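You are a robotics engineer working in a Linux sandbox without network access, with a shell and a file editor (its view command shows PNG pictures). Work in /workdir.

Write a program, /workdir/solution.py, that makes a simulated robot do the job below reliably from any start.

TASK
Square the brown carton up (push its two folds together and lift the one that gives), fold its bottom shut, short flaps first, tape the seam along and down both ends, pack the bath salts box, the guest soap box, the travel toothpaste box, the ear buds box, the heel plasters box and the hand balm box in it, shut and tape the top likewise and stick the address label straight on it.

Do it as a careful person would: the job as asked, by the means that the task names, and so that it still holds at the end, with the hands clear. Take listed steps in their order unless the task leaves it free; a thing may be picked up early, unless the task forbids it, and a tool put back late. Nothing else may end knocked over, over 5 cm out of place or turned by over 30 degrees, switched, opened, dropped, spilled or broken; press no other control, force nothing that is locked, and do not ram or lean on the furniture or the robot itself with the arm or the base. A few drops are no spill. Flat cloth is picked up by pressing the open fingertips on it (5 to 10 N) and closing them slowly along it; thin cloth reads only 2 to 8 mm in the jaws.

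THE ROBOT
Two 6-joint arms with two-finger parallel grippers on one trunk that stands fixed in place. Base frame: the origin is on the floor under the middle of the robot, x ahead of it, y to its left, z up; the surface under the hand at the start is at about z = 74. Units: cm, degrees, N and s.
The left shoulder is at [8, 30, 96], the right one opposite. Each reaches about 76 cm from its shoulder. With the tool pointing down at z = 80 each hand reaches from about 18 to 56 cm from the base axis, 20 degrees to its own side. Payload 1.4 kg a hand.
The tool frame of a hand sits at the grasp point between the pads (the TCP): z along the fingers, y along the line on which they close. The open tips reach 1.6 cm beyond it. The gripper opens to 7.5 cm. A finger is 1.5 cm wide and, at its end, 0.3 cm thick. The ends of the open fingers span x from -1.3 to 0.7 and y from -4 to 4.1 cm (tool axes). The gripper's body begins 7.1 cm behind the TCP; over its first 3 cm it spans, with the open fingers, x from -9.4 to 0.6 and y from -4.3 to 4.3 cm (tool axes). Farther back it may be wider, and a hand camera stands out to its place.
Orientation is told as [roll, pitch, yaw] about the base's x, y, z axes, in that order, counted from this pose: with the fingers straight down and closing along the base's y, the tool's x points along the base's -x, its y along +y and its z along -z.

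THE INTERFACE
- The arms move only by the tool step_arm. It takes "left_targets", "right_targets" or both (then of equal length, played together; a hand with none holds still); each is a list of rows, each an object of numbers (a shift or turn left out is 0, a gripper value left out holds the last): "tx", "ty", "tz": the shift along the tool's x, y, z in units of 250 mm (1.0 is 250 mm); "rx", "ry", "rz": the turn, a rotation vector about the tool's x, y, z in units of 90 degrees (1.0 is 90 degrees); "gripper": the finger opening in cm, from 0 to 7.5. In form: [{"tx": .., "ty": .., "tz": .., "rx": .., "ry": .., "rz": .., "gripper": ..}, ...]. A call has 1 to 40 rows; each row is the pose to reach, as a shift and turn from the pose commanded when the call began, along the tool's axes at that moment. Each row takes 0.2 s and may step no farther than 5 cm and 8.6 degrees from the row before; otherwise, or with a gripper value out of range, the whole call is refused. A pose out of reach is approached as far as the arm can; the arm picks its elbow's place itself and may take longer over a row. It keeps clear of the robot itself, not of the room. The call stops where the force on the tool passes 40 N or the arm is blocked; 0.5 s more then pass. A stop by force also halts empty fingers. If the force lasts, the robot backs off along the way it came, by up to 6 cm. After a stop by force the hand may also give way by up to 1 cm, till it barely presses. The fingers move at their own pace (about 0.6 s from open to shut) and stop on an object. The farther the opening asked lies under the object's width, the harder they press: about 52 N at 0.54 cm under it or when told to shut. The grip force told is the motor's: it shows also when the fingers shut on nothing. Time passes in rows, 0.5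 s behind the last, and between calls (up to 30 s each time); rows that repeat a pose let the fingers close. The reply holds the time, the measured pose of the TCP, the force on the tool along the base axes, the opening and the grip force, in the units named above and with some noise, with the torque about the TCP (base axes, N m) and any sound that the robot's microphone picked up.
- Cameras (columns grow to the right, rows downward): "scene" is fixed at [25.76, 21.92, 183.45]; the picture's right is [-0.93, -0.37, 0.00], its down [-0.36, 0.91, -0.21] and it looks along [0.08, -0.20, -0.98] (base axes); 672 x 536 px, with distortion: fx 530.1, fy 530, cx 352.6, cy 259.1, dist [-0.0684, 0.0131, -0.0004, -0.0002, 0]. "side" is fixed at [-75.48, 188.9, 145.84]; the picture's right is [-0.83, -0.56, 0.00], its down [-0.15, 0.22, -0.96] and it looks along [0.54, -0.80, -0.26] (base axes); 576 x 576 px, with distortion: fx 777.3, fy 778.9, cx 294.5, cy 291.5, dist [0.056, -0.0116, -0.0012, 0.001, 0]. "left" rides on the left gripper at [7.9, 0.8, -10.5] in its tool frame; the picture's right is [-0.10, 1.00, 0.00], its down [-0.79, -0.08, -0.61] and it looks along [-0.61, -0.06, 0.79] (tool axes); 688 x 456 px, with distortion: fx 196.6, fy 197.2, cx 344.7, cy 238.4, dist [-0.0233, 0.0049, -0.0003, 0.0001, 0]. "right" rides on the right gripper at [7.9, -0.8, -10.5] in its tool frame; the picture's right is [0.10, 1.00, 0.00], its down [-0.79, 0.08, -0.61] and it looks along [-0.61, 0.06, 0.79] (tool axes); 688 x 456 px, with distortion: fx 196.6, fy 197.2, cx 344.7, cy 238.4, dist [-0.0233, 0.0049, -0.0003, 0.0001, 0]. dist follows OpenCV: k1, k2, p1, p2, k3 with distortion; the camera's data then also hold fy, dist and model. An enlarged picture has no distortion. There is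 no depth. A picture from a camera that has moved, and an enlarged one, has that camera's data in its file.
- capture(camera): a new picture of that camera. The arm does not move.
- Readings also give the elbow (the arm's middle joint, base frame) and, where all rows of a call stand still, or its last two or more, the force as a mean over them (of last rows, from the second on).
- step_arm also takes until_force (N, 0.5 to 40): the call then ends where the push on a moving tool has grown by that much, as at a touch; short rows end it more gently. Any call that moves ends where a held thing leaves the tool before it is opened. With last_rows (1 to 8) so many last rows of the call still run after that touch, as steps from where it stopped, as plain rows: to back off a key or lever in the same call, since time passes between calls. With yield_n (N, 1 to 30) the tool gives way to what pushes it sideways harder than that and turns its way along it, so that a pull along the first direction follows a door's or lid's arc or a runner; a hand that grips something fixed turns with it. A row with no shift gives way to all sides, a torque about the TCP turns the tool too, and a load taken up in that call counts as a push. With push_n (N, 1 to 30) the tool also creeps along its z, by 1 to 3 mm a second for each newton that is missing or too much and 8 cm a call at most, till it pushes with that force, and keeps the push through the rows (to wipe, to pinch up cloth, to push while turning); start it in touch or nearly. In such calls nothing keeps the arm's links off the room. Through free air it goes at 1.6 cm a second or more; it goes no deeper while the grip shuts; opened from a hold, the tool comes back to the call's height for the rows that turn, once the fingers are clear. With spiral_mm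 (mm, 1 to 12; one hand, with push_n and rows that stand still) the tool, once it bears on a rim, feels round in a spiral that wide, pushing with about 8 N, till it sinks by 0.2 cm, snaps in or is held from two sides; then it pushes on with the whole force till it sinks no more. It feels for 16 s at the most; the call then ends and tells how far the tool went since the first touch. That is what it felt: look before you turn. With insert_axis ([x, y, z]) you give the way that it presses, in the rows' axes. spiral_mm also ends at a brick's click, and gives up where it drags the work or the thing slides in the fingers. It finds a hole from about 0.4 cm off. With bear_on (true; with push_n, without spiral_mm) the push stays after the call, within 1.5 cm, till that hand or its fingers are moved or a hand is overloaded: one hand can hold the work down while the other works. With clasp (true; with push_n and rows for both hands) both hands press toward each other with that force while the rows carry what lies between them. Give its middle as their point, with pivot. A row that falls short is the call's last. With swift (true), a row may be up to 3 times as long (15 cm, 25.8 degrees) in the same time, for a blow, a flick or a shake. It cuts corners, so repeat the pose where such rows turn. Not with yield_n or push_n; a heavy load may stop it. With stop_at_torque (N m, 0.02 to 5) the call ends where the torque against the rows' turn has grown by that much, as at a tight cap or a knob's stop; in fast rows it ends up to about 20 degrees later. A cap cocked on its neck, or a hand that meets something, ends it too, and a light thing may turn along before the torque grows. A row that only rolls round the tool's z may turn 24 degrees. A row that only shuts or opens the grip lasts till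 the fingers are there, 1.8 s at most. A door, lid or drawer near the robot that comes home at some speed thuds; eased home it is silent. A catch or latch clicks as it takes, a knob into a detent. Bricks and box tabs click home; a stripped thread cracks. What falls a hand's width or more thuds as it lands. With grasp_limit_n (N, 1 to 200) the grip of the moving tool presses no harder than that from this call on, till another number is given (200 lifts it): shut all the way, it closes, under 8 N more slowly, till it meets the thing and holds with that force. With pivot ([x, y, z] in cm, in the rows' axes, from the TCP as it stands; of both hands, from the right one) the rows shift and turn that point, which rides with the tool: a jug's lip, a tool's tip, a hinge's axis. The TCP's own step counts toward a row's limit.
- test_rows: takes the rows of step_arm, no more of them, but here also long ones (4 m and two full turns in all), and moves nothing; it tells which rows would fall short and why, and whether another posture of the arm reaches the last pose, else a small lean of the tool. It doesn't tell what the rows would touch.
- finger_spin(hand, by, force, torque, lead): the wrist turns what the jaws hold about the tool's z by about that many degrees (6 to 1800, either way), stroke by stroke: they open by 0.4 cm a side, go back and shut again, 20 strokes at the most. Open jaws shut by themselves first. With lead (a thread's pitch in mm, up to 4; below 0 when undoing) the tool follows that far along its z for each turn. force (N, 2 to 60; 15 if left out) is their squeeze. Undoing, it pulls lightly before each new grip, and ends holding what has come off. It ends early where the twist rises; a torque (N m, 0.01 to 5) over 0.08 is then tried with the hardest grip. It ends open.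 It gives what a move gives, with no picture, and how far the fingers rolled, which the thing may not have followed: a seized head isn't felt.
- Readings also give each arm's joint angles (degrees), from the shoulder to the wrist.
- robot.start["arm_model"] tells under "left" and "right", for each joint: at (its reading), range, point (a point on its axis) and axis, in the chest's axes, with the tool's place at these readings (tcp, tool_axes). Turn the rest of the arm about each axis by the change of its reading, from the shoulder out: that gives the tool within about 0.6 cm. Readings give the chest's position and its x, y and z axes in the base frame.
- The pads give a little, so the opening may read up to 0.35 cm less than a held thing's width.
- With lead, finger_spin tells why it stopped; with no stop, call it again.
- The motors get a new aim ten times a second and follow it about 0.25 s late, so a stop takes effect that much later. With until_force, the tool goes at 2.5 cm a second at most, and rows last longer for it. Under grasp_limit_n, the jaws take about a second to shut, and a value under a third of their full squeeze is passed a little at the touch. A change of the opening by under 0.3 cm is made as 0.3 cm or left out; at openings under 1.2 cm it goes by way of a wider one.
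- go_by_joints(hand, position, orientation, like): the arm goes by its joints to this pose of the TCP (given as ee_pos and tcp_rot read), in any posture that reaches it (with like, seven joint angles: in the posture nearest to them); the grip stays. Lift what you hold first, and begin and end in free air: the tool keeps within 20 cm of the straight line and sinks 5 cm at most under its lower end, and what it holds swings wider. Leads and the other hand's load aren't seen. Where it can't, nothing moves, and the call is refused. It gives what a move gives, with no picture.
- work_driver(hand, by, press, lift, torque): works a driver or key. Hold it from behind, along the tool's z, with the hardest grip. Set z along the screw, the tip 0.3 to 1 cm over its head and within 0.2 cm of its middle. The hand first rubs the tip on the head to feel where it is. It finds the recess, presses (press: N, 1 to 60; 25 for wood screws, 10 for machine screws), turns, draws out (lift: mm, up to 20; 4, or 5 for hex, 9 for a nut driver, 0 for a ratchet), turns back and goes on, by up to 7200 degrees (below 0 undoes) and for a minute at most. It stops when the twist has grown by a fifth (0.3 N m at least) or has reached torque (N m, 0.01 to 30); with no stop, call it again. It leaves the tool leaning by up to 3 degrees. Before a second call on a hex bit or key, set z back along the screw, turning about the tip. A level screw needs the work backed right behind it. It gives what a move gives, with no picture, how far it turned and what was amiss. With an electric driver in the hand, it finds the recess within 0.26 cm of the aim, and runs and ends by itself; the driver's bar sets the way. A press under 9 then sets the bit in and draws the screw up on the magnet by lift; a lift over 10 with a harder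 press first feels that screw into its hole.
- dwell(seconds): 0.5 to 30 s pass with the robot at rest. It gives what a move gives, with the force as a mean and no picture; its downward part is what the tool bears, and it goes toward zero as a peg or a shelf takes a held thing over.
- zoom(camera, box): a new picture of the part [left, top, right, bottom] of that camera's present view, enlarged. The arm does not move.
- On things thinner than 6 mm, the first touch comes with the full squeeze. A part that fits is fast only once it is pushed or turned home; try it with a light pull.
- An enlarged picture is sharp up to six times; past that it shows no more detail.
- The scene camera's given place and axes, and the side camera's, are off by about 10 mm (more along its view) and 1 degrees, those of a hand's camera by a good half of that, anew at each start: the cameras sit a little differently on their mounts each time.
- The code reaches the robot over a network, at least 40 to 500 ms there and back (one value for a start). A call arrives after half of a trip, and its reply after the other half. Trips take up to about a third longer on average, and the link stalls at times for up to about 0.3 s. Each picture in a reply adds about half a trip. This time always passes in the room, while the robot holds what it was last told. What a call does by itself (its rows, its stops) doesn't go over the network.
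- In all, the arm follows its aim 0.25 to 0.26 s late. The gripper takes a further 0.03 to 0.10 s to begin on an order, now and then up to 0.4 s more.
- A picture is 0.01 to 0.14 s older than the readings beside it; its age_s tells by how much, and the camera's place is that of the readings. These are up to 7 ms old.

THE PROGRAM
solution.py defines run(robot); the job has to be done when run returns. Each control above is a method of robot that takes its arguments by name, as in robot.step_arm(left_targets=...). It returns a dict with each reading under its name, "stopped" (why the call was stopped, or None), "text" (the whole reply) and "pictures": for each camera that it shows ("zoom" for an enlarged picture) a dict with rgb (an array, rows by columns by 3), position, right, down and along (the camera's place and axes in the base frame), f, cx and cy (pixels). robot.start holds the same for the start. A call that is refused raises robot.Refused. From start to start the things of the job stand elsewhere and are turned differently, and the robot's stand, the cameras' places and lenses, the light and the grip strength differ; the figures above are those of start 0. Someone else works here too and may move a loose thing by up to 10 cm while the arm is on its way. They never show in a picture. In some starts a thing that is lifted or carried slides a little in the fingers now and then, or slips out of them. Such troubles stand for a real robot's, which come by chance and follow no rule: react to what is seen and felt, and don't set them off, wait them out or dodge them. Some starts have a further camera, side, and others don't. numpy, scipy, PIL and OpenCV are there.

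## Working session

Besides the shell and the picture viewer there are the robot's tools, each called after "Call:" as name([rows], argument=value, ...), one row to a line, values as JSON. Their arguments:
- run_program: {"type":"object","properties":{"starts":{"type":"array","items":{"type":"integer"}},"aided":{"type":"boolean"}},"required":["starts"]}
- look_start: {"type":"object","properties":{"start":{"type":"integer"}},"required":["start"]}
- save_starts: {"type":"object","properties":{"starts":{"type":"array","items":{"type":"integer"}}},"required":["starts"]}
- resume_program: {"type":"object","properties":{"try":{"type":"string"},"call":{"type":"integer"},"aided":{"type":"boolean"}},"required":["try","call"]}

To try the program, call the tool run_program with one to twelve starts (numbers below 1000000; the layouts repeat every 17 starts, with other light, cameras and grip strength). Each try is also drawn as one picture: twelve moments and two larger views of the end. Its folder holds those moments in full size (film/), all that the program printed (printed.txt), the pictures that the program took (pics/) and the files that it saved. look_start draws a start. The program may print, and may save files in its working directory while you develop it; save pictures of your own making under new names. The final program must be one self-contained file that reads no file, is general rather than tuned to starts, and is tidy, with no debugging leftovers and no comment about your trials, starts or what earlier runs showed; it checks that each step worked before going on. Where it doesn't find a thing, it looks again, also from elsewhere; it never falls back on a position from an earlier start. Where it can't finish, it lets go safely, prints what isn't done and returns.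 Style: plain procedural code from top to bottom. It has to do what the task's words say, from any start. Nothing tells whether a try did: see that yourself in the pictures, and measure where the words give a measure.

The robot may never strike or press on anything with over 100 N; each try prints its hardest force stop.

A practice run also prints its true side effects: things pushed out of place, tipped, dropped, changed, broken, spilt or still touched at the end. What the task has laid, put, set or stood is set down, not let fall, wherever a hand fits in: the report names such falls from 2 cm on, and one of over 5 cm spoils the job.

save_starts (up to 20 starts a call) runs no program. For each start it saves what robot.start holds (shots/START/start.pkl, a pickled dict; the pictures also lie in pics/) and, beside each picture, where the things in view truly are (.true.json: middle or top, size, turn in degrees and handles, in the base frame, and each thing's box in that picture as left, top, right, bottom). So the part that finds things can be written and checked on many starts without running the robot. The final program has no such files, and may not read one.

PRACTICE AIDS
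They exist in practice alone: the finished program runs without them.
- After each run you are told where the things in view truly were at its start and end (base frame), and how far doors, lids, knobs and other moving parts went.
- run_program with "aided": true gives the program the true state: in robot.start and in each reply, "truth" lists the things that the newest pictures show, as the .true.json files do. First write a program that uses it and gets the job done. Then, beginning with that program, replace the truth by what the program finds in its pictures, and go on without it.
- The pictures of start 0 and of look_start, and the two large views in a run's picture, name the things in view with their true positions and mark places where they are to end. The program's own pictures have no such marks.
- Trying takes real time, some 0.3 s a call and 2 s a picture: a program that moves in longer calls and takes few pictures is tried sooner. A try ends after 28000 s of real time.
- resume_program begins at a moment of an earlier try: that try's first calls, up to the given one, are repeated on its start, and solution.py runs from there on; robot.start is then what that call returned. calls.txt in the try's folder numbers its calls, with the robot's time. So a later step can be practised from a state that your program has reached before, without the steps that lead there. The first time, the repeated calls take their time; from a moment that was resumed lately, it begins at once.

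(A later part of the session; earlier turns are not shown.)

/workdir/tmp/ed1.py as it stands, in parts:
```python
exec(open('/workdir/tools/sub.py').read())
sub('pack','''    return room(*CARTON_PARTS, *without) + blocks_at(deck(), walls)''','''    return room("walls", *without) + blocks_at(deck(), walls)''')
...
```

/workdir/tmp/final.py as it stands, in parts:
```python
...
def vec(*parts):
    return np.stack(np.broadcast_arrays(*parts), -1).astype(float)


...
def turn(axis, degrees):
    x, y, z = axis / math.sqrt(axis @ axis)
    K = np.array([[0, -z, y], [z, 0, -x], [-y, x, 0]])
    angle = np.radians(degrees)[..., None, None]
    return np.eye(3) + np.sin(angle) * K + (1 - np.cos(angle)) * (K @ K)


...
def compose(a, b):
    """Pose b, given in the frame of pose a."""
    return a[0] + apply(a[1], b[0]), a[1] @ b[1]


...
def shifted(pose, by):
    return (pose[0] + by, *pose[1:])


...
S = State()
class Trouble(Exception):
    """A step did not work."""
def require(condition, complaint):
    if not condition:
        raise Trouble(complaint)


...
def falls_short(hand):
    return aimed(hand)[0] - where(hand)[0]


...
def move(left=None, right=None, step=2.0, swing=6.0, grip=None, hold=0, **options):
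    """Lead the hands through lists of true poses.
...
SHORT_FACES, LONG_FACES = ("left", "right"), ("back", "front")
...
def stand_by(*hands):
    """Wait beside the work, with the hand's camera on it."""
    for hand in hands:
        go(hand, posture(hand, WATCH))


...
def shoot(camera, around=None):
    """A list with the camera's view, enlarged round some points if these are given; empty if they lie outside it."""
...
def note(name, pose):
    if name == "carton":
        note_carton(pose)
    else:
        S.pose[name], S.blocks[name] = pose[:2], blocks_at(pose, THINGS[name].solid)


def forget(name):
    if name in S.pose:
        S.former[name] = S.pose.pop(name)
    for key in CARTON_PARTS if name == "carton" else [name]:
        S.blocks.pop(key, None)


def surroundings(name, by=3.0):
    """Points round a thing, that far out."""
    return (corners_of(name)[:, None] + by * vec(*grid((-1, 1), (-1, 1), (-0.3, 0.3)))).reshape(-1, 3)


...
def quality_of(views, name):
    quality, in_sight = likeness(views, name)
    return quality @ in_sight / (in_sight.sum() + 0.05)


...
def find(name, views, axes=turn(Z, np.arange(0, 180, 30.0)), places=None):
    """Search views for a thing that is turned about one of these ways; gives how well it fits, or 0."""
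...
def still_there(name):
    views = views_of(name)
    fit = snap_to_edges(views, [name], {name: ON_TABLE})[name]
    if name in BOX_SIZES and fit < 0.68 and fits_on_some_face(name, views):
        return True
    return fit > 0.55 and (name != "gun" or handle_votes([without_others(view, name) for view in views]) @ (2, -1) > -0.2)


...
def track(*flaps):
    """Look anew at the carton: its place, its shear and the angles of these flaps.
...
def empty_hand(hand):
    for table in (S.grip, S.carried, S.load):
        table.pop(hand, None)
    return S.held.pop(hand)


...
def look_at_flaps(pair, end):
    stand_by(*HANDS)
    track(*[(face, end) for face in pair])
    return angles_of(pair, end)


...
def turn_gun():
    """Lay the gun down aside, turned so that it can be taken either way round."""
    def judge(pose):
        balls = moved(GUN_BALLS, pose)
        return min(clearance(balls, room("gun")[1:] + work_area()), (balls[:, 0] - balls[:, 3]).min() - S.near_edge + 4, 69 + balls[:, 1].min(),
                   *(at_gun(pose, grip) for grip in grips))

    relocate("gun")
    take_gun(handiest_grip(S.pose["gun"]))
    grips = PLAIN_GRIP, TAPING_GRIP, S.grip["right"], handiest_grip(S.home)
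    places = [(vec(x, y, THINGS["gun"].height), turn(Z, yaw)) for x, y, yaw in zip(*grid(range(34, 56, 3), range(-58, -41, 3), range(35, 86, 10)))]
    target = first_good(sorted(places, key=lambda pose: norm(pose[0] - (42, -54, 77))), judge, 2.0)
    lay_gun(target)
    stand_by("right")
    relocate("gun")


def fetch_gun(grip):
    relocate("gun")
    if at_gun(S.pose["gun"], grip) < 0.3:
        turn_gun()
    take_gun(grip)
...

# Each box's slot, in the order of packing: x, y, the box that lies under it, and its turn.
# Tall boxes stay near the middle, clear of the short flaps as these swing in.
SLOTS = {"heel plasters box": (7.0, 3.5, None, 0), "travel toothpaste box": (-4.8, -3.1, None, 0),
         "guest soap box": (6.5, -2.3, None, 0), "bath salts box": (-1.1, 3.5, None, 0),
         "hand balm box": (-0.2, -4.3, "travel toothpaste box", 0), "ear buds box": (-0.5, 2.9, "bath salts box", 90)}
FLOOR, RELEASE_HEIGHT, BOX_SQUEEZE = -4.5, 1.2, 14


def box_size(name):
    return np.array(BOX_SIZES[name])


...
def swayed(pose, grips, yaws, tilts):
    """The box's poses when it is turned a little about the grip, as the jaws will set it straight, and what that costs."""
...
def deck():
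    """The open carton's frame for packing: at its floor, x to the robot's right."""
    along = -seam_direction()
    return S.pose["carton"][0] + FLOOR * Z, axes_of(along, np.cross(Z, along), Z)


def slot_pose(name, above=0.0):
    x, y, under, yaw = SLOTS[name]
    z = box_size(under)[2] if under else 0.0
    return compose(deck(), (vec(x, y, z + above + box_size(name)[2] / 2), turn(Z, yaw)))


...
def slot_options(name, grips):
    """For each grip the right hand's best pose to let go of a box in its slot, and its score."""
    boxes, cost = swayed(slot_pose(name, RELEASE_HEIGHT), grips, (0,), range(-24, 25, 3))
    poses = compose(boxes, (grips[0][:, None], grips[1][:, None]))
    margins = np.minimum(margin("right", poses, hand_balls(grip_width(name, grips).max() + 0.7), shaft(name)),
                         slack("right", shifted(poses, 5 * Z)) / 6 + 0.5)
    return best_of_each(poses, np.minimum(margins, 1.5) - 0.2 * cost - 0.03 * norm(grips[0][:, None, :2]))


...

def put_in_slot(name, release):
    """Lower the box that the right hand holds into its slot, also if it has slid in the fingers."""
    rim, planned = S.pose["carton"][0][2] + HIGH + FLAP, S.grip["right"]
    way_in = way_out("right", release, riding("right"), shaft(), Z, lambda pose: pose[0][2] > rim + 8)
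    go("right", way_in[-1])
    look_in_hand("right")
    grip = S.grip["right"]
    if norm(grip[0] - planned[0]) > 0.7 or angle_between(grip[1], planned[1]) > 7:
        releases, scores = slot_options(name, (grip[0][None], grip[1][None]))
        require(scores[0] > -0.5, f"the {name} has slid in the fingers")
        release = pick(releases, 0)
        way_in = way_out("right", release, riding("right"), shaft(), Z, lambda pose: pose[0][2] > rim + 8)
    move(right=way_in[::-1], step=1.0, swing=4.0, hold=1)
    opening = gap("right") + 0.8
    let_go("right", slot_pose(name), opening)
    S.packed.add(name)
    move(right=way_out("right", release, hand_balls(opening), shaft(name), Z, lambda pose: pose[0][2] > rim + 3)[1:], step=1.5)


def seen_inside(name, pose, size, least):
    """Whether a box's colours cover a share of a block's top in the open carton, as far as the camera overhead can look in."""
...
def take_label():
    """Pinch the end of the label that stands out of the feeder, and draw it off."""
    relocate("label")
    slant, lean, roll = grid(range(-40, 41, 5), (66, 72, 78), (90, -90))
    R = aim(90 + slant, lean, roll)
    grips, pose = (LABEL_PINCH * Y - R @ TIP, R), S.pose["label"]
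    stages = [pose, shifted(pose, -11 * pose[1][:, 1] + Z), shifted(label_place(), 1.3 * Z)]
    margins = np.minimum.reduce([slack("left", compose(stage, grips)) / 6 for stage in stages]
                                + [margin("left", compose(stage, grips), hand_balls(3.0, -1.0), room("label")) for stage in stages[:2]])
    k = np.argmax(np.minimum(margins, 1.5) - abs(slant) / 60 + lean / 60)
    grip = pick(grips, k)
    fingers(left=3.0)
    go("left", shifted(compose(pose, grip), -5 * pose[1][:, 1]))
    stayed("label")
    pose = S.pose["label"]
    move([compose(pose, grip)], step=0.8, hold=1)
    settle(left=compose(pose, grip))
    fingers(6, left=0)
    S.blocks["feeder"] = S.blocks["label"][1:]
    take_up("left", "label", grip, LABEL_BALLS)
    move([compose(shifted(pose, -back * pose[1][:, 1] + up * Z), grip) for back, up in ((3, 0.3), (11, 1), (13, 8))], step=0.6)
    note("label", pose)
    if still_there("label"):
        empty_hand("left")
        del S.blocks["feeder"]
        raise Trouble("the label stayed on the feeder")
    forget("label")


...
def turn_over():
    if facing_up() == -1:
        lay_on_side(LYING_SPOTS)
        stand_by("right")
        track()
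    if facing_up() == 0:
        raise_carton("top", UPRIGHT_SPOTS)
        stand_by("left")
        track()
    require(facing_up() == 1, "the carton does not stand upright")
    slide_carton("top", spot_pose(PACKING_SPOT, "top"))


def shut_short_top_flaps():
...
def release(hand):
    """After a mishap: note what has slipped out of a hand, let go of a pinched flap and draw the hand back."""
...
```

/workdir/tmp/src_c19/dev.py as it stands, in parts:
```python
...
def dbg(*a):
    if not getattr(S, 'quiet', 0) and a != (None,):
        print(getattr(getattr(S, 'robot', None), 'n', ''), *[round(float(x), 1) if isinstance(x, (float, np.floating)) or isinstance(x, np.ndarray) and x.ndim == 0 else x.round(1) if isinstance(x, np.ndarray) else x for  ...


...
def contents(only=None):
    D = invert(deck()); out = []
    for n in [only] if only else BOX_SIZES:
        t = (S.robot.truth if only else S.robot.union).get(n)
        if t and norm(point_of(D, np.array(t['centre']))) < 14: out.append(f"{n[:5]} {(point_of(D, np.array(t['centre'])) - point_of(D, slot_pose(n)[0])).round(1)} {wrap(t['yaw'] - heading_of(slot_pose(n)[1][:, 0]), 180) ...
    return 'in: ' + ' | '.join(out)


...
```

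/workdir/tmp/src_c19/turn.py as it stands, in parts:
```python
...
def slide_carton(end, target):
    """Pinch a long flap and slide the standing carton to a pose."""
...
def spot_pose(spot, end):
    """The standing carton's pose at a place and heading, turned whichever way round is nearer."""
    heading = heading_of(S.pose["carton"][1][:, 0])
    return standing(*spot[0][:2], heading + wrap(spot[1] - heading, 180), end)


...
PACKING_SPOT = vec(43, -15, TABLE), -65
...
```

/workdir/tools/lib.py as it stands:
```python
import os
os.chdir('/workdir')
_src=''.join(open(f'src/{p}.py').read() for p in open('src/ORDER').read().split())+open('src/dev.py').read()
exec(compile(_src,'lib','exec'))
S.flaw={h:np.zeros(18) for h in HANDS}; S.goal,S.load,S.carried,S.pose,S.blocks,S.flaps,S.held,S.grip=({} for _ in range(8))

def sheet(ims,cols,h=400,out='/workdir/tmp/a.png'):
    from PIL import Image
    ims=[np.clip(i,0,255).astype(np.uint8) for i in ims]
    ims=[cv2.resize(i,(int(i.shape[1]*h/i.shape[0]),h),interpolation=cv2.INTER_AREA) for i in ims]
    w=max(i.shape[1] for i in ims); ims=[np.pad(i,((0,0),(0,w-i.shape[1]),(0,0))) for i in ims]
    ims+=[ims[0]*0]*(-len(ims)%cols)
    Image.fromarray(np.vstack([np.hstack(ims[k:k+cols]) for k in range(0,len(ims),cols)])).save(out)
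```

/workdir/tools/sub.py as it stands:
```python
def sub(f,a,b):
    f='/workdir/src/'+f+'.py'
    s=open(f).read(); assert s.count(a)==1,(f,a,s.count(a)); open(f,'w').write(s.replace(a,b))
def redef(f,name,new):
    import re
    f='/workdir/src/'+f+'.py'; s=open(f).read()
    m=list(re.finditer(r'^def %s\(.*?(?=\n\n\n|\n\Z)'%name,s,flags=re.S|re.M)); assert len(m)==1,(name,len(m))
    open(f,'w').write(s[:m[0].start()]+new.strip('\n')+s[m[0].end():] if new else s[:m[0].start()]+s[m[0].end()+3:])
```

```bash
cd /workdir && export OMP_NUM_THREADS=1 && cat > tmp/ed2.py <<'EOF'
exec(open('/workdir/tools/sub.py').read())
sub('pack','''# Each box's slot, in the order of packing: x, y, the box that lies under it, and its turn.
# Tall boxes stay near the middle, clear of the short flaps as these swing in.
SLOTS = {"heel plasters box": (7.0, 3.5, None, 0), "travel toothpaste box": (-4.8, -3.1, None, 0),
         "guest soap box": (6.5, -2.3, None, 0), "bath salts box": (-1.1, 3.5, None, 0),
         "hand balm box": (-0.2, -4.3, "travel toothpaste box", 0), "ear buds box": (-0.5, 2.9, "bath salts box", 90)}
FLOOR, RELEASE_HEIGHT, BOX_SQUEEZE = -4.5, 1.2, 14
''','''# Each box's slot, in the order of packing: x, y, the box that lies under it, its turn and the height of its release.
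# Tall boxes stay near the middle, clear of the short flaps as these swing in.
SLOTS = {"heel plasters box": (7.0, 3.5, None, 0, 1.2), "travel toothpaste box": (-4.8, -3.1, None, 0, 0.6),
         "guest soap box": (6.5, -2.3, None, 0, 1.1), "bath salts box": (-1.1, 3.5, None, 0, 1.2),
         "hand balm box": (-0.2, -4.3, "travel toothpaste box", 0, 0.6), "ear buds box": (-0.5, 2.9, "bath salts box", 90, 1.2)}
FLOOR, BOX_SQUEEZE = -4.5, 14
''')
redef('pack','slot_pose','''def slot_pose(name):
    x, y, under, yaw, _ = SLOTS[name]
    z = box_size(under)[2] if under else 0.0
    return compose(deck(), (vec(x, y, z + box_size(name)[2] / 2), turn(Z, yaw)))
''')
sub('pack','swayed(slot_pose(name, RELEASE_HEIGHT), grips,','swayed(shifted(slot_pose(name), SLOTS[name][-1] * Z), grips,')
sub('pack','''def put_in_slot(name, release):''','''def go_down(way):
    """Lower the right hand along a way; where it is caught on a rim, come down once more beside that line."""
    move(right=way, step=1.0, swing=4.0, hold=1)
    for nudge in np.outer((1.0, -1.0), deck()[1][:, 0]):
        if falls_short("right")[2] < -1.4:
            dbg('caught', falls_short("right"))
            move(right=way[:-8:-1] + [shifted(pose, nudge) for pose in way[-7:-1]] + way[-1:], step=1.0, swing=4.0, hold=1)
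    require(falls_short("right")[2] > -3.0, "the hand is caught on the carton's rim")


def put_in_slot(name, release):''')
sub('pack','''    move(right=way_in[::-1], step=1.0, swing=4.0, hold=1)
''','''    go_down(way_in[::-1])
''')
sub('pack','''        stand_by("right")
    track()
    dbg(contents())
    if not seen_inside(name, slot_pose(name), box_size(name), 0.2):
        S.packed.discard(name)
        forget(name)
        raise Trouble(f"the {name} is not seen in its slot")
''','''    look_at_flaps(SHORT_FACES, "top")
    dbg(contents())
    if not seen_inside(name, slot_pose(name), box_size(name), 0.2):
        forget(name)
        if find(name, shoot("scene")):
            S.packed.discard(name)
            raise Trouble(f"the {name} lies outside the carton")
        note(name, slot_pose(name))
''')
sub('job','''    slide_carton("top", spot_pose(PACKING_SPOT, "top"))
''','''    slide_carton("top", spot_pose(PACKING_SPOT, "top"))
    look_at_flaps(SHORT_FACES, "top")
''')
sub('label','''    if still_there("label"):
        empty_hand("left")''','''    if quality_of(shoot("scene", surroundings("label")), "label") > 0.45:
        empty_hand("left")''')
EOF
python3 tmp/ed2.py; grep -n "RELEASE_HEIGHT\|slot_pose(" src/*.py | cut -c1-150; cat final.py; cat src/turn.py src/square.py
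```

```text
src/dev.py:274:        if t and norm(point_of(D, np.array(t['centre']))) < 14: out.append(f"{n[:5]} {(point_of(D, np.array(t['centre'])) - point_of(D,
src/pack.py:84:def slot_pose(name):
src/pack.py:100:    boxes, cost = swayed(shifted(slot_pose(name), SLOTS[name][-1] * Z), grips, (0,), range(-24, 25, 3))
src/pack.py:261:    let_go("right", slot_pose(name), opening)
src/pack.py:298:    if not seen_inside(name, slot_pose(name), box_size(name), 0.2):
src/pack.py:303:        note(name, slot_pose(name))
#!/usr/bin/env python3
"""final.py -> solution.py without the dev parts"""
import re, subprocess, sys
parts = open('src/ORDER').read().split()
src = ''.join(open(f'src/{p}.py').read() for p in parts)
src = ''.join(line for line in src.splitlines(True) if not re.match(r'\s*dbg\(', line))
src = ''.join(re.sub(r'  # final: (.*)', '', line) if '# final: ' not in line else re.match(r'\s*', line)[0] + line.split('# final: ')[1] for line in src.splitlines(True))
out = sys.argv[1] if len(sys.argv) > 1 else 'solution.py'
open(out, 'w').write(src)
compile(src, out, 'exec')
print(len(src.splitlines()), 'lines', 'dbg' in src)


# ---------------------------------------------------------------- moving and turning the carton

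def carton_blocks(*without):
    return [one for name, blocks in carton_parts(S.flaps, S.shear).items() if name not in without for one in blocks]


def carton_margin(poses):
    """How far the carton keeps from all else at these poses."""
    points = point_of(invert(S.pose["carton"]), edge_points("carton")[::3])
    balls = np.c_[points, np.zeros(len(points))]
    return min(clearance(moved(balls, pose), room(*CARTON_PARTS)[1:]) for pose in poses)


def tumble(start, angle, place, heading):
    """The carton's poses as it is turned about its long axis, just over the table, while it goes to a place and heading."""
    spin = wrap(heading - heading_of(start[1][:, 0]), 180)
    return [shifted(on_table((start[0] + t * (place - start[0]), turn(Z, t * spin) @ start[1] @ turn(X, t * angle)), carton_blocks()),
                    0.2 * (0 < t < 1) * Z) for t in np.linspace(0, 1, 7)]


def flap_grips(face, end, alongs=(-4, 0, 4)):
    return compose(flap_frame(face, end, S.flaps.get((face, end), 0.0), S.shear), pinches(1.5, alongs))


def best_grip(hand, face, end, poses):
    """The margin and the pose, in the carton's frame, of the pinch of a flap that leaves most room through all these poses."""
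    grips = flap_grips(face, end)
    margins = [margin(hand, compose(pose, grips), hand_balls(4.0), room(*CARTON_PARTS)) for pose in poses]
    margins.append(2 * clearance(moved(hand_balls(4.0, -0.5), compose(poses[0], grips)), blocks_at(S.pose["carton"], carton_blocks((face, end)))))
    margins += [slack(hand, backed_off(compose(pose, grips))) / 6 for pose in (poses[0], poses[-1])]
    least = np.minimum.reduce(margins)
    k = np.argmax(np.minimum(least, 2.5) + 0.05 * np.mean(margins, 0))
    return least[k], pick(grips, k)


def reach_in(hand, pose, opening, back=4.5):
    """Bring the open fingers round a flap, after a last look at the carton."""
    fingers(**{hand: opening})
    go(hand, backed_off(pose, back))
    pose = compose(stayed("carton"), pose)
    move(**{hand: [pose]}, step=1.0)
    return pose


def pinched(*hands):
    require(all(0.1 < gap(hand) < 0.6 for hand in hands), "the fingers missed the flap")


def carry(hand, grip, poses):
    """Lead the pinched carton through its poses."""
    pinched(hand)
    move(**{hand: [compose(pose, grip) for pose in poses]}, step=1.2, swing=4.0, hold=2)
    dbg(fl('carried'))
    note_carton(poses[-1])


def leave_flap(hand):
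    fingers(**{hand: 3.0})
    move(**{hand: [backed_off(aimed(hand))]}, step=1.5)


def plan_raise(end, place, heading):
    """The margin, the grip and the poses with which the left hand stands the lying carton up with this end on top.

    Where the hand cannot lie level it meets the upper flap askew, which bends a little."""
    start, face = S.pose["carton"], max(LONG_FACES, key=lambda face: outward(face)[2])
    way = np.sign((start[1] @ turn(X, 90.0))[2, 2]) * ENDS[end]
    poses, plans = tumble(start, 90 * way, place, heading), []
    line = point_of(compose(start, flap_frame(face, end, 0, S.shear)), (FLAP - 1.5) * Y)
    for tilt in (0, 20):
        askew = turn(start[1][:, 0], way * tilt)
        path = [(line + askew @ (start[0] - line), askew @ start[1])] + poses[1 + tilt // 15:]
        least, grip = best_grip("left", face, end, path)
        plans.append((min(least, carton_margin(poses), 2.0) - tilt / 40, grip, path))
    return max(plans, key=lambda plan: plan[0])


def raise_carton(end, spots):
    spot = first_good(spots, lambda spot: plan_raise(end, *spot)[0], 1.3)
    least, grip, poses = plan_raise(end, *spot)
    dbg('raise', spot, least, desc('left', compose(poses[0], grip)), desc('left', compose(poses[-1], grip)))
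    pinch = reach_in("left", compose(poses[0], grip), 4.0)
    move([shifted(pinch, angle_between(poses[0][1], S.pose["carton"][1]) / 14 * Z)], grip={"left": 0}, step=0.5, hold=4)
    carry("left", grip, poses[1:])
    leave_flap("left")


def plan_laying(place, heading):
    """The margin, the grip, the poses and the hand's way off with which the right hand lays the carton on its near
    wall: it pinches the far top flap by its end, past the short flap."""
    start, far = S.pose["carton"], faces_for_hands(LONG_FACES)["left"]
    poses = tumble(start, 90 if far == "back" else -90, place, heading)
    inward = -seam_direction()
    pinch = point_of(compose(start, flap_frame(far, "top", 0, S.shear)), 3.2 * Y) - 10.3 * inward, aim(heading_of(inward), 50, 180)
    grip = compose(invert(start), pinch)
    hands = [compose(pose, grip) for pose in poses]
    leaving = [shifted(hands[-1], up * Z - 6.5 * toward(heading)) for up in (0.6, 7)]
    least = min(margin("right", pose, hand_balls(3.0), room(*CARTON_PARTS)[k == 0:]) for k, pose in enumerate(hands + leaving))
    return min(least, carton_margin(poses)), grip, poses, leaving


def press_down(spots, beside, force):
    """Hold the carton down with the left fingertips, clear of the right hand at some poses, and of where the motors aim."""
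    rival = np.vstack([body_balls("right", shifted(pose, by), hand_balls(3.0)) + (0, 0, 0, 1) for pose in beside for by in (0 * Z, force / 3.5 * Z)])
    press, least = first_good([best_touch("left", spot, Z, rival) for spot in spots], lambda plan: plan[1])
    dbg('press', least, desc('left', press))
    fingers(left=0)
    go("left", shifted(press, 3 * Z))
    move([press, with_tip(press, -force * Z)], step=0.8)
    return press


def ease_off(press):
    move([press, shifted(press, 4 * Z)], step=1.0)
    stand_by("left")


def lay_on_side(spots):
    def judge(spot):
        least, _, poses, _ = plan_laying(*spot)
        return min(least, supposing(poses[-1], lambda: max(plan_raise("top", *spot)[0] for spot in UPRIGHT_SPOTS[::3]))) if least > 0 else least

    spot = first_good(spots, judge, 1.3)
    least, grip, poses, leaving = plan_laying(*spot)
    pinch, inward = compose(poses[0], grip), -seam_direction()
    far = outward(faces_for_hands(LONG_FACES)["left"])
    dbg('lay', spot, least)
    fingers(right=3.0)
    go("right", shifted(pinch, -4.5 * inward + Z))
    press = press_down([roller_spot(-1, ROLLER_RADIUS - 0.5) + 5 * far], [shifted(pinch, by * inward) for by in (-4, 3)], 22)
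    move(right=[shifted(pinch, -2.5 * inward), with_tip(pinch, 6 * inward)], step=0.6, hold=2)
    fingers(5, right=0)
    move(right=[pinch], step=0.8)
    ease_off(press)
    carry("right", grip, poses[1:])
    # The short flap's edge holds the inner finger like a barb.
    press = press_down([poses[-1][0] + (WIDE + 0.5) * Z + along * toward(spot[1]) for along in (0, 3, 6)], [aimed("right"), leaving[0]], 16)
    move(right=[shifted(aimed("right"), 0.6 * Z)], grip={"right": 1.6}, hold=3)
    move(right=leaving[:1], step=0.7, hold=2)
    dbg(fl('out'))
    ease_off(press)
    move(right=leaving[1:])


def slide_carton(end, target):
    """Pinch a long flap and slide the standing carton to a pose."""
    for _ in range(3):
        if norm(target[0] - S.pose["carton"][0]) < 1.5 and angle_between(target[1], S.pose["carton"][1]) < 3.5:
            return
        poses = [between(S.pose["carton"], target, t)[:2] for t in np.linspace(0, 1, 5)]
        least, grip, hand = max([(*best_grip(hand, face, end, poses), hand) for hand in HANDS for face in LONG_FACES], key=lambda plan: plan[0])
        dbg('slide', hand, least, desc(hand, compose(poses[0], grip)), desc(hand, compose(poses[-1], grip)))
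        reach_in(hand, compose(poses[0], grip), 4.0)
        fingers(5, **{hand: 0})
        carry(hand, grip, poses[1:] + [target])
        leave_flap(hand)
        stand_by(hand)
        track()


def spot_pose(spot, end):
    """The standing carton's pose at a place and heading, turned whichever way round is nearer."""
    heading = heading_of(S.pose["carton"][1][:, 0])
    return standing(*spot[0][:2], heading + wrap(spot[1] - heading, 180), end)


def spots(*ranges):
    return [(vec(x, y, TABLE), heading) for x, y, heading in itertools.product(*ranges)]


UPSIDE_DOWN_SPOTS = spots((44,), (-5,), (-65, -55))
LYING_SPOTS = spots((50,), (-7, -11), (-44, -54)) + spots((47, 45), (-15, -19), (-54, -64))
UPRIGHT_SPOTS = spots((47,), (-7,), (-24, -44)) + spots((45,), (-15,), (-24, -44))
PACKING_SPOT = vec(43, -15, TABLE), -65
SEAM_SPOTS = spots((50, 48, 46), (-7, -10, -13), (-26, -30, -35))


# ---------------------------------------------------------------- squaring the carton up

# For each angle between the walls: the push along the diagonal, the pushes down on the left and the right fold, the
# right fingers' tilt toward the carton, the height of the left fingertips, and how far the carton has slid along.
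SQUARING = np.array([(9, 18, 6, 0, 15, 0.2, 0), (15, 20, 6, 0, 15, 0.2, 0), (21, 20, 6, 0, 15, 0.2, 0), (30, 18, 6, 0, 14, 0.2, 0),
                     (50, 11, 4, 0, 10, 0.2, 0), (70, 7, 2, 0, 4, 0.4, 0), (88, 5, 0, 0, 0, 0.9, 1), (105, 4, 0, 2, -5, 0.6, 1),
                     (120, 3, 0, 6, -8, 0.6, 1)])
SPRING_BACK = ((130, 7), (138, 6), (125, 4), (110, 2), (95, 1), (85, 0))
PRYING = ((9, 13), (9, 16), (9, 19), (12, 23), (20, 24), (28, 21), (36, 18), (40, 16))
FINGER_BACK, FINGER_SLOPE, BESIDE_FOLD = vec(-1.3, 0, 1.6), vec(-0.7, 0, -1), 1.6


def flat_place(pose):
    """Where the lying carton's lower wall has its middle, and its heading."""
    return point_of(pose, wall_frame("front", S.shear)[0]) * (1, 1, 0) + TABLE * Z, heading_of(pose[1][:, 0])


def note_flat(place, heading, shear):
    R = flat_axes(heading)
    note_carton((place + WALL / 2 * Z - R @ wall_frame("front", shear)[0], R), shear)


def squaring_place():
    return vec(47.5, np.clip(flat_place(S.pose["carton"])[0][1], -3, 0), TABLE), -90.0


def at_squaring_place():
    (place, heading), target = flat_place(S.pose["carton"]), squaring_place()
    return norm(place - target[0]) < 2.5 and abs(wrap(heading - target[1])) < 6


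def way_to_squaring_place(count):
    (place, heading), target = flat_place(S.pose["carton"]), squaring_place()
    return [(place + t * (target[0] - place), heading + t * wrap(target[1] - heading)) for t in np.linspace(0, 1, count)]


def drag_flat():
    """Lay each hand's fingertips on the flat carton and draw it to where it is squared."""
    way, paths = way_to_squaring_place(5), {}
    spots = {hand: np.array([place + along * toward(heading) + 1.2 * Z for place, heading in way]) for hand, along in zip(HANDS, (-7, 20))}
    fingers(left=0, right=0)
    for hand, slope in zip(HANDS, (4, 15)):
        top = spots[hand][0] + slope * cos_sin(S.shear)[1] * Z
        pose, least = best_touch(hand, top, Z, ghost(spots[other(hand)][0], np.zeros(3)), spots[hand] - top)
        dbg('drag', hand, least, desc(hand, pose))
        pull = 2 * unit(spots[hand][-1] - spots[hand][0])
        paths[hand] = [pose] + [with_tip(shifted(pose, spot - top), min(k, 1) * pull - 5 * Z) for k, spot in enumerate(spots[hand])]
        go(hand, shifted(pose, 3 * Z))
    stayed("carton")
    move(**paths, step=0.9, hold=1)
    lift(6 * Z, *HANDS, step=1.0)
    note_flat(*way[-1], S.shear)
    stand_by(*HANDS)
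    track()
    dbg(fl('dragged'), flat_place(S.pose["carton"]))


def at_folds(place, heading, angle, push, left_down=5.0, down=0.0, tilt=15.0, height=0.2, leans=(8.0, 10.0), out=0.0, roll=None):
    """The hands' poses at the two folds. The right fold lies under the sloping back of the fingers and rises with them.

    With a roll, the left hand is open and the edge of its outer pad bears on the lower layer of the card alone."""
    along, frame, (c, s) = toward(heading), turn(Z, heading + 90), cos_sin(angle)
    left = place - (11 + out + 0.35 * s) * along + height * Z
    right = place + (11 + out + 15 * c + 0.35 * s) * along + (15 * s + (0.4 if roll else 0.7)) * Z
    way, up_the_slope = unit(left - right), 0.6 + angle / 40 if roll else 1.4
    left_axes = frame @ (rpy(-roll, 8 - leans[0], 0) if roll else rpy(-30 - max(angle - 60, 0) / 3, -leans[0], 0))
    right_axes = frame @ turn(X, tilt) @ turn(Y, -leans[1] - 0.3 * min(angle, 70)) @ TOOL_DOWN @ turn(Z, -90)
    return {"left": placed(left, left_axes, TIP + 3.75 * bool(roll) * Y, -push * way * (1, 1, 0) - left_down * Z),
            "right": placed(right, right_axes, FINGER_BACK + up_the_slope * FINGER_SLOPE, push * way - down * Z)}


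def reach_for_folds(**style):
    """The hands' leans that suit the carton's place best, and their poses just outside the folds."""
    options = np.arange(-22.0, 45, 6)
    leans, outside = [], {}
    for hand in HANDS:
        poses = [at_folds(*flat_place(S.pose["carton"]), S.shear, 0, 4, leans=(lean, lean), out=BESIDE_FOLD, **style)[hand] for lean in options]
        margins = [min(margin(hand, pose[:2], riding(hand), room(*CARTON_PARTS)[1:]), slack(hand, shifted(pose, 4 * Z)) / 6, 2.5) for pose in poses]
        k = np.argmax(margins - abs(options - 8) / 30)
        dbg('folds', hand, options[k], margins[k])
        leans.append(options[k])
        outside[hand] = poses[k]
    return np.array(leans), outside


def move_both(rows, **options):
    move(**{hand: [row[hand] for row in rows] for hand in HANDS}, **options)


def raised(row, by):
    return {hand: shifted(pose[:2], by * Z) for hand, pose in row.items()}


def take_by_folds(**style):
    """Take the lying carton between the fingertips and slide it to where it is squared; gives that place and heading.

    The left fingertip stands on the table, and the right hand brings the carton up to it."""
    fingers(left=7.5 * ("roll" in style), right=0)
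    for hand, pose in raised(reach_for_folds(**style)[1], 4).items():
        go(hand, pose)
    stayed("carton")
    leans, outside = reach_for_folds(**style)
    way = [flat_place(S.pose["carton"])] * 5 if at_squaring_place() else way_to_squaring_place(5)
    way = [(place - BESIDE_FOLD * toward(heading), heading) for place, heading in way]
    move_both([raised(outside, 3), outside], step=0.8, hold=1)
    move_both([at_folds(*way[k], S.shear, push * (1 - S.shear / 100), leans=leans + k / 4 * ((8, 10) - leans), **style)
               for k, push in ((0, 0), (0, 6), (0, 11), (1, 11), (2, 11), (3, 11), (4, 11))], step=0.7, swing=3.0)
    note_flat(*way[-1], S.shear)
    dbg(fl('slid'))
    return way[-1]


def pry_open(roll, tilt, strength):
    """Push the folds of the flat carton together and lift the right one till the carton gapes."""
    place, heading = take_by_folds(roll=roll, tilt=tilt)

    def at(angle, push, down, out=0.0):
        return at_folds(place, heading, angle, push, down, tilt=tilt, out=out, roll=roll)

    for angle, push in PRYING:
        move_both([at(max(angle, S.shear), strength * push, 6)], step=1.0, hold=1)
        dbg(fl(angle))
    rest(3.0)
    move_both([at(28, 6, 3), at(20, 0, 1), at(18, 0, 0, 2.0), raised(at(18, 0, 0, 3.0), 5)], step=1.0)
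    note_flat(place, heading, 12.0)


def push_folds_together():
    """Push the folds together, lift the right one and lead it on well past square, since the creases spring back."""
    place, heading = take_by_folds()
    slide = max(place[1] + 3, 0) * toward(heading)
    rows = [at_folds(place + slid * slide, heading, *stage) for *stage, slid in SQUARING[SQUARING[:, 0] >= S.shear - 3]]
    move_both([row for row in rows for _ in range(2)], step=1.0)
    dbg(fl('pushed'))
    move([shifted(rows[-1]["left"][:2], 14 * unit(Z - toward(heading)))])
    rows = [at_folds(place + slide, heading, angle, 0, 0, down, -8)["right"] for angle, down in SPRING_BACK]
    move(right=[row for row in rows for _ in range(2)] + [shifted(rows[-1][:2], 5 * toward(heading) + 3 * Z)], step=1.0)
    note_flat(place + slide, heading, 88.0)


def square_up():
    track()
    for style in ((38, 9, 1.25), (43, 18, 1.2), (34, 6, 1.25)):
        for _ in range(3):
            if S.shear < 55:
                clear_table()
            if S.shear >= 14 or at_squaring_place():
                break
            drag_flat()
        if S.shear < 14:
            pry_open(*style)
            stand_by(*HANDS)
            track()
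        if 5.5 < S.shear < 55:
            clear_table()
            push_folds_together()
            stand_by(*HANDS)
            track()
    require(S.shear >= 55, "the carton stays flat")
```

```bash
cd /workdir && cat src/tape.py && python3 final.py tmp/fin.py && awk 'length>140{print FILENAME": "FNR": "length}' src/kin.py src/motion.py src/shapes.py src/plan.py src/see.py src/find.py src/fold.py src/square.py src/turn.py src/tape.py src/pack.py src/label.py src/job.py | wc -l; python3 tools/unused.py tmp/fin.py; head -30 src/kin.py
```

```text
# ---------------------------------------------------------------- the tape gun

# The gun's frame: x from the handle to the roll, y to the blade's side, z up as it lies.
ROLLER, ROLL, ROLLER_RADIUS = vec(14.17, -5.05, 0), vec(3.6, 0.9, 0), 1.2
GUN_WEIGHT, GUN_CENTRE = 4.3, vec(3, -0.5, 0)
GUN_BALLS = np.array([(*(ROLL + 3.4 * toward(a) + z * Z), 2.0) for a in range(0, 360, 40) for z in (-1, 1)]
                     + [(x, -1.7, -0.6, 1.6) for x in (-14, -11.5, -9, -6.5, -4)]
                     + [(*(ROLLER + z * Z), ROLLER_RADIUS) for z in (-1.6, 0, 1.6)] + [(11.5, -3.2, -2, 1.2), (9.5, -2.2, -2, 1.6)])
# The wrist can take the gun as it is found only one way round, and can tape with it only the other way round.
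GUN_GRIPS = [(vec(-6, -1.7, -0.6), aim(0, lean, roll)) for lean, roll in ((20, 0), (10, 180), (10, 0), (-5, 180), (-20, 180), (35, 0), (30, 180))]
PLAIN_GRIP, TAPING_GRIP = GUN_GRIPS[:2]
END_WALL, TAIL = LONG + ROLLER_RADIUS, 6.3
# The roller's places along the seam and below the top, and the gun's tilts.
FIRST_WALL = ((-END_WALL - 1.5, 6.0, 10), (-END_WALL, -1, 10))
LAST_WALL = ((9.5, 0, 30), (END_WALL + 1, -1, 58), (END_WALL, TAIL, 55), (END_WALL, TAIL, 35))


def at_gun(pose, grip):
    """How much room the right hand has to take the gun with a grip."""
    return min(margin("right", backed_off(compose(pose, grip), by), hand_balls(5.5), room("gun")[1:]) for by in (0, 6))


def handiest_grip(pose):
    return first_good(GUN_GRIPS, lambda grip: min(slack("right", backed_off(compose(pose, grip), by)) for by in (0, 6)), 5)


def take_gun(grip):
    """Take the gun by its handle and raise it a little."""
    for name in [name for name in SLOTS if name in S.pose and name not in S.packed]:
        if clearance(moved(hand_balls(5.5), compose(S.pose["gun"], grip)), S.blocks[name]) < 0.2:
            move_aside(name)
    fingers(right=5.5)
    go("right", backed_off(compose(S.pose["gun"], grip), 6))
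    stayed("gun")
    pose = compose(S.pose["gun"], grip)
    move(right=[backed_off(pose, 3), pose], step=1.0, hold=1)
    fingers(5, right=0)
    require(abs(gap("right") - 2.2) < 0.5, "the fingers missed the gun's handle")
    S.home = S.home or S.pose["gun"]
    take_up("right", "gun", grip, GUN_BALLS)
    S.load["right"] = GUN_WEIGHT, point_of(invert(grip), GUN_CENTRE)
    lift(2.5 * Z, "right", step=1.0)


def lay_gun(target):
    pose = compose(target, S.grip["right"])
    go("right", shifted(pose, 2.5 * Z))
    move(right=[pose], step=0.6)
    S.load.clear()
    move(right=[pose], hold=1)
    let_go("right", target, 5.5)
    move(right=[backed_off(pose, 6)])


def turn_gun():
    """Lay the gun down aside, turned so that it can be taken either way round."""
    def judge(pose):
        balls = moved(GUN_BALLS, pose)
        return min(clearance(balls, room("gun")[1:] + work_area()), (balls[:, 0] - balls[:, 3]).min() - S.near_edge + 4, 69 + balls[:, 1].min(),
                   *(at_gun(pose, grip) for grip in grips))

    relocate("gun")
    take_gun(handiest_grip(S.pose["gun"]))
    grips = PLAIN_GRIP, TAPING_GRIP, S.grip["right"], handiest_grip(S.home)
    places = [(vec(x, y, THINGS["gun"].height), turn(Z, yaw)) for x, y, yaw in zip(*grid(range(34, 56, 3), range(-58, -41, 3), range(35, 86, 10)))]
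    target = first_good(sorted(places, key=lambda pose: norm(pose[0] - (42, -54, 77))), judge, 2.0)
    dbg('gun to', target[0], heading_of(target[1][:, 0]))
    lay_gun(target)
    stand_by("right")
    relocate("gun")


def fetch_gun(grip):
    relocate("gun")
    if at_gun(S.pose["gun"], grip) < 0.3:
        turn_gun()
    take_gun(grip)


def return_gun():
    fetch_gun(handiest_grip(S.home))
    lay_gun(S.home)
    stand_by("right")
    relocate("gun")
    require(norm(S.pose["gun"][0] - S.home[0]) < 3 and angle_between(S.pose["gun"][1], S.home[1]) < 15, "the gun is not back")


def gun_axes(travel, tilt):
    """The gun upright over its roller, its handle tilted ahead by an angle."""
    c, s = cos_sin(tilt)
    return axes_of(-s * travel - c * Z, s * Z - c * travel, np.cross(Z, travel))


def roller_spot(along, down):
    """The roller's middle when it lies at a distance along the seam and below its place on top of the carton."""
    return S.pose["carton"][0] + along * seam_direction() + (HIGH + WALL / 2 + ROLLER_RADIUS - down) * Z


def rolling(along, down, tilt, push=np.zeros(3)):
    """The right hand's pose with the gun's roller at a place on the seam, where it exerts a force."""
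    grip = S.grip.get("right", TAPING_GRIP)
    return placed(roller_spot(along, down), gun_axes(seam_direction(), tilt) @ grip[1], point_of(invert(grip), ROLLER), push)


def hand_with_gun():
    return np.vstack([hand_balls(2.2), moved(GUN_BALLS, invert(TAPING_GRIP))])


def straddle():
    """The left hand's pose with a fingertip on each long flap."""
    R = aim(heading_of(-seam_direction()), 50)
    return roller_spot(6, ROLLER_RADIUS - 0.5) - R @ TIP_BALL, R


def plan_hold():
    """The margin and the pose of the left hand as it presses on the carton's top while the gun works on the last wall."""
    rival = np.vstack([body_balls("right", rolling(*stage), hand_with_gun()) for stage in LAST_WALL])
    heading, lean, along = grid(range(-130, -50, 10), (36, 46, 56), (-4, 0, 4))
    R = aim(heading, lean)
    poses = roller_spot(along[:, None], ROLLER_RADIUS - 0.5) + 5 * np.cross(seam_direction(), Z) - R @ TIP_BALL, R
    margins = np.minimum(margin("left", poses, hand_balls(0, 1.0), room(*CARTON_PARTS), rival), slack("left", shifted(poses, 4 * Z)) / 6 + 1)
    return margins.max(), pick(poses, margins.argmax())


def seam_spot(end):
    """Where the carton can stand for its long flaps to be folded and taped."""
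    def taping():
        least = min(margin("right", rolling(*stage), hand_with_gun(), room(*CARTON_PARTS)) for stage in FIRST_WALL + LAST_WALL)
        return min(least + 0.3, plan_hold()[0])

    def judge(pose):
        return min(supposing(pose, lambda: min(plan_long_breaks(end)[-1], carton_margin([pose]))),
                   supposing(pose, taping, {(face, end): 90.0 for face in LONG_FACES}))

    return first_good([spot_pose(spot, end) for spot in SEAM_SPOTS], judge)


def gaps_to_seam(end):
    """How far the far and the near long flap's edges are from the seam, seen from above."""
    return FLAP * (1 - cos_sin(angles_of(faces_for_hands(LONG_FACES).values(), end))[1])


def shut_enough(end):
    return gaps_to_seam(end).sum() < 6.0


def hold_flaps_down(end):
    """Press both long flaps shut with the left hand, a finger on each."""
    faces = faces_for_hands(LONG_FACES)
    far, near = gaps_to_seam(end)
    pose, aside = straddle(), (far - near) / 2 * outward(faces["left"])
    fingers(left=7.5)
    go("left", shifted(pose, 7 * Z + aside))
    move([with_tip(shifted(pose, 3.5 * Z + aside), -4 * Z), with_tip(shifted(pose, 1.5 * Z), -10 * Z), with_tip(pose, -20 * Z)], step=0.7)
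    note_flaps(LONG_FACES, end, 90.0)


def lay_tape(way, *stages):
    """Roll through some stages, pushing one way, and harder from then on if no tape is heard to come off the roll."""
    move(right=[rolling(*stage, S.push * way) for stage in stages], step=0.55)
    dbg(gt('laid'), S.push)
    if "rip" not in S.sounds:
        S.push = min(S.push + 2, 12)


def start_strip():
    """Roll tape up the first end wall and over its edge.

    The roller must be rising when it takes hold, or the strip tears off again."""
    go("right", rolling(*FIRST_WALL[0]))
    for S.push in (7, 9, 11):
        ahead = S.push * seam_direction()
        move(right=[rolling(-END_WALL - 0.8, 5.0, 10), rolling(-END_WALL - 0.6, 7.0, 10)], step=0.6)
        move(right=[rolling(-END_WALL, 6.6, 10), rolling(-END_WALL, 5.4, 10, ahead), rolling(-END_WALL, 3.9, 10, ahead)], step=0.6)
        dbg(gt('press'))
        if S.sounds[-1:] == ["rip"]:
            break
    require("rip" in S.sounds, "the tape does not take hold")
    move(right=[rolling(-END_WALL, 2.2, 10, ahead), rolling(-END_WALL, 2.2, 10)], step=0.6)
    S.push += 1
    for landing in (-9.5, -8.7, -7.5):
        move(right=[rolling(-END_WALL - 0.5, -1.5, 10), rolling(landing, -1.5, 10)], step=0.6)
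        dbg(gt('above'))
        landing += np.clip(falls_short("right") @ seam_direction(), 0, 2.5)
        move(right=[rolling(landing, -1.5, 10), rolling(landing, 0, 10)], step=0.6)
        dbg(gt('landed'))
        lay_tape(-Z, (landing, 0, 10), (landing + 2.5, 0, 10))
        if falls_short("right") @ seam_direction() < 2.4:
            return


def roll_along_seam():
    """The left hand gives way to the roller, and then holds the carton down beside the seam."""
    lay_tape(-Z, (1, 0, 10))
    move([straddle(), shifted(straddle(), 3 * Z + 2 * seam_direction())], step=1.0)
    fingers(left=0)
    stand_by("left")
    lay_tape(-Z, (9.5, 0, 30))
    least, holding = plan_hold()
    dbg('hold', least)
    go("left", shifted(holding, 3 * Z))
    move([holding, with_tip(holding, -21 * Z), with_tip(holding, 4 * seam_direction() - 21 * Z)], step=0.8)


def end_strip():
    """Roll the tape down the last wall and tilt the blade into it till it is heard to part."""
    back = -seam_direction()
    move(right=[rolling(9.5, 0, 30), rolling(10, -1, 35), rolling(END_WALL + 1, -1, 58), rolling(END_WALL + 1, 2.4, 58), rolling(END_WALL, 2.4, 58)], step=0.7)
    S.push -= 1
    lay_tape(back, (END_WALL, 2.4, 58), (END_WALL, 2.4, 58), (END_WALL, 4.6, 57))
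    lay_tape(back, (END_WALL, TAIL, 55), (END_WALL, TAIL, 55))
    for tilts in ((48, 41, 34, 27), (21,), (15,)):
        move(right=[rolling(END_WALL, TAIL, tilt, 6 * back) for tilt in np.repeat(tilts, 2)], step=0.5)
        dbg(gt('cut'))
        if "snap" in S.sounds:
            break
    move(right=[rolling(END_WALL + 1, TAIL, 27), rolling(END_WALL + 4, 5, 27), rolling(END_WALL + 2, -8, 20)], step=1.0)
    move([aimed("left")[:2], shifted(aimed("left")[:2], 4 * Z)])


def tape_share(view, points):
    """At which share of some points on the strip's line a view shows the tape: redder than the carton beside it, or glossy."""
    spots = points[:, None] + np.array([-4.2, -1.2, 1.2, 4.2])[:, None] * np.cross(Z, seam_direction())
    pixels = project(view.lens, view_pose(view), spots)[0].astype(np.float32)
    colours = np.log(cv2.remap(cv2.blur(view.rgb, (5, 5)), pixels, None, cv2.INTER_LINEAR, borderMode=cv2.BORDER_REPLICATE))
    steps = colours[:, 1:3] - colours[:, ::3]
    brighter, redder = steps.mean(-1).min(1), (steps @ (1, -1, 0)).min(1)
    dbg('brighter', brighter[::3] * 10, 'redder', redder[::3] * 10)
    return np.mean((brighter > 0.08) | (redder > 0.03))


def seam_is_taped():
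    points = roller_spot(np.linspace(-10, 10, 15)[:, None], ROLLER_RADIUS)
    return all(tape_share(view, points) > 0.85 for view in shoot("scene", surroundings("carton")))


def end_is_taped(hand):
    """Look at the end wall on a hand's side."""
    points = roller_spot(SIDE[hand] * LONG, ROLLER_RADIUS + np.linspace(1.0, 3.4, 7)[:, None])
    around = np.vstack([points + side * np.cross(Z, seam_direction()) for side in (-4.5, 4.5)])
    go(hand, viewpoint(hand, around[::3], SIDE[hand] * seam_direction()))
    rest()
    views = shoot(hand, np.vstack([around - 3 * Z, around + 2 * Z]))
    dbg(keep('end' + hand, views))
    stand_by(hand)
    return all(tape_share(view, points) > 0.8 for view in views)


def tape_seam(end):
    look_at_flaps(LONG_FACES, end)
    fetch_gun(TAPING_GRIP)
    go("right", rolling(-3, -10, 20))
    look_in_hand("right", 0.8)
    require(norm(S.grip["right"][0] - TAPING_GRIP[0]) < 1.3, "the gun has slid in the fingers")
    track()
    hold_flaps_down(end)
    start_strip()
    roll_along_seam()
    end_strip()
    stand_by("left")
    lay_gun(S.former["gun"])
    stand_by("right")
    note_flaps(SHORT_FACES + LONG_FACES, end, 90.0)
    track()
    require(seam_is_taped(), "the tape does not cover the seam")
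    require(all(map(end_is_taped, HANDS)), "the tape does not run down both ends")
2911 lines False
22
break_short_flaps {'least', 'also'}
overbend_short_flaps {'least'}
break_long_flaps {'least'}
drag_flat {'least'}
raise_carton {'least'}
press_down {'least'}
slide_carton {'least'}
roll_along_seam {'least'}
pack_box {'score'}
stick_label {'least'}
unused []
twice []
imports unused []
long lines 21 159
import functools
import itertools
import math
import re
from types import SimpleNamespace

import cv2
import numpy as np
from scipy import ndimage
from scipy.spatial.transform import Rotation

# ---------------------------------------------------------------- geometry and the arms' kinematics
# A pose is a pair of place and axes. Most functions take one value or a whole array of them.

HANDS = ("left", "right")
SIDE = {"left": 1.0, "right": -1.0}
TABLE = 74.0
X, Y, Z = np.eye(3)
TOOL_DOWN = np.diag([-1.0, 1.0, -1.0])
WRIST_TO_TCP = np.array([4.4, 0.0, 16.635])
JOINT_LOW = np.array([-140.0, -88.0, 22.0, -88.0, -88.0, -118.0])
JOINT_HIGH = np.array([140.0, 118.0, 175.0, 88.0, 88.0, 118.0])
JOINT_STIFFNESS = np.array([80.0, 80.0, 80.0, 11.0, 11.0, 11.0])
JOINT_LAG = np.array([0.24, 0.55, 0.55, 0.5, 0.45, 0.4])


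def vec(*parts):
    return np.stack(np.broadcast_arrays(*parts), -1).astype(float)
```

```bash
cd /workdir && for p in $(cat src/ORDER); do awk -v f=$p 'length>140 && $0 !~ /^ *dbg\(/ {print f":"FNR":"$0}' src/$p.py; done
```

```text
see:89:    view = SimpleNamespace(camera=camera, q=q, placed=[None], shares={}, lens=lens, rgb=cv2.GaussianBlur(rgb.astype(np.float32), (0, 0), 0.6) + 8)
see:271:    colours = sum(cv2.remap(view.rgb, places, None, cv2.INTER_LINEAR, borderMode=cv2.BORDER_REPLICATE) for places in strip) if len(k) else np.ones((0, 25, 3))
see:278:    blocks = [STAND, MAST] + [one for key, blocks in S.blocks.items() for one in blocks if key != name and not (name == "carton" and key in CARTON_PARTS)]
see:312:        slopes = np.array([misses({**changes, name: changes[name] + 0.01 * (np.arange(len(changes[name])) == k)}) - miss for name, k in unknowns]).T / 0.01
find:28:               **{hand: np.array([0.4, 0.4, 0.5, 2.2, 1.5, 3.5, 0.4, 0.4, 1.1, 0.4, 0.4, 0.4, 0.2, 0.25, 0.3, 0.2, 0.4, 0]) for hand in HANDS}}
find:32:                   (-44, 57, 47, 69, -23, 108), (-51, 54, 37, 75, -34, -91), (-64, 14, 158, -75, -27, -99), (-66, -1, 158, -40, -76, 47)], float)
find:56:    taken = sum((silhouette(view, known, corners_of(known))[0] for known in THINGS if known in S.pose and known != name), np.uint8(~view.free))
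find:254:    for hand, pose in [(hand, PARK[hand]) for hand in HANDS] + [pair for poses in zip(*map(survey_poses, HANDS)) for pair in zip(HANDS, poses)]:
fold:259:        margins = np.minimum.reduce([margin(hand, first, hand_balls(5), room((faces[hand], end))), slack(hand, shifted(first, OVER_FLAP - INTO_PINCH)) / 6,
square:79:        poses = [at_folds(*flat_place(S.pose["carton"]), S.shear, 0, 4, leans=(lean, lean), out=BESIDE_FOLD, **style)[hand] for lean in options]
square:80:        margins = [min(margin(hand, pose[:2], riding(hand), room(*CARTON_PARTS)[1:]), slack(hand, shifted(pose, 4 * Z)) / 6, 2.5) for pose in poses]
turn:31:    margins.append(2 * clearance(moved(hand_balls(4.0, -0.5), compose(poses[0], grips)), blocks_at(S.pose["carton"], carton_blocks((face, end)))))
turn:106:    rival = np.vstack([body_balls("right", shifted(pose, by), hand_balls(3.0)) + (0, 0, 0, 1) for pose in beside for by in (0 * Z, force / 3.5 * Z)])
turn:123:        return min(least, supposing(poses[-1], lambda: max(plan_raise("top", *spot)[0] for spot in UPRIGHT_SPOTS[::3]))) if least > 0 else least
turn:153:        least, grip, hand = max([(*best_grip(hand, face, end, poses), hand) for hand in HANDS for face in LONG_FACES], key=lambda plan: plan[0])
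tape:12:GUN_GRIPS = [(vec(-6, -1.7, -0.6), aim(0, lean, roll)) for lean, roll in ((20, 0), (10, 180), (10, 0), (-5, 180), (-20, 180), (35, 0), (30, 180))]
tape:61:        return min(clearance(balls, room("gun")[1:] + work_area()), (balls[:, 0] - balls[:, 3]).min() - S.near_edge + 4, 69 + balls[:, 1].min(),
tape:67:    places = [(vec(x, y, THINGS["gun"].height), turn(Z, yaw)) for x, y, yaw in zip(*grid(range(34, 56, 3), range(-58, -41, 3), range(35, 86, 10)))]
tape:123:    margins = np.minimum(margin("left", poses, hand_balls(0, 1.0), room(*CARTON_PARTS), rival), slack("left", shifted(poses, 4 * Z)) / 6 + 1)
tape:210:    move(right=[rolling(9.5, 0, 30), rolling(10, -1, 35), rolling(END_WALL + 1, -1, 58), rolling(END_WALL + 1, 2.4, 58), rolling(END_WALL, 2.4, 58)], step=0.7)
pack:68:    margins[fine] = np.minimum.reduce([margins[fine], 0.8 + clearance(balls, [TABLE_TOP]), 1.0 + 2 * clearance(balls, [box_block(name, pose)])])
```

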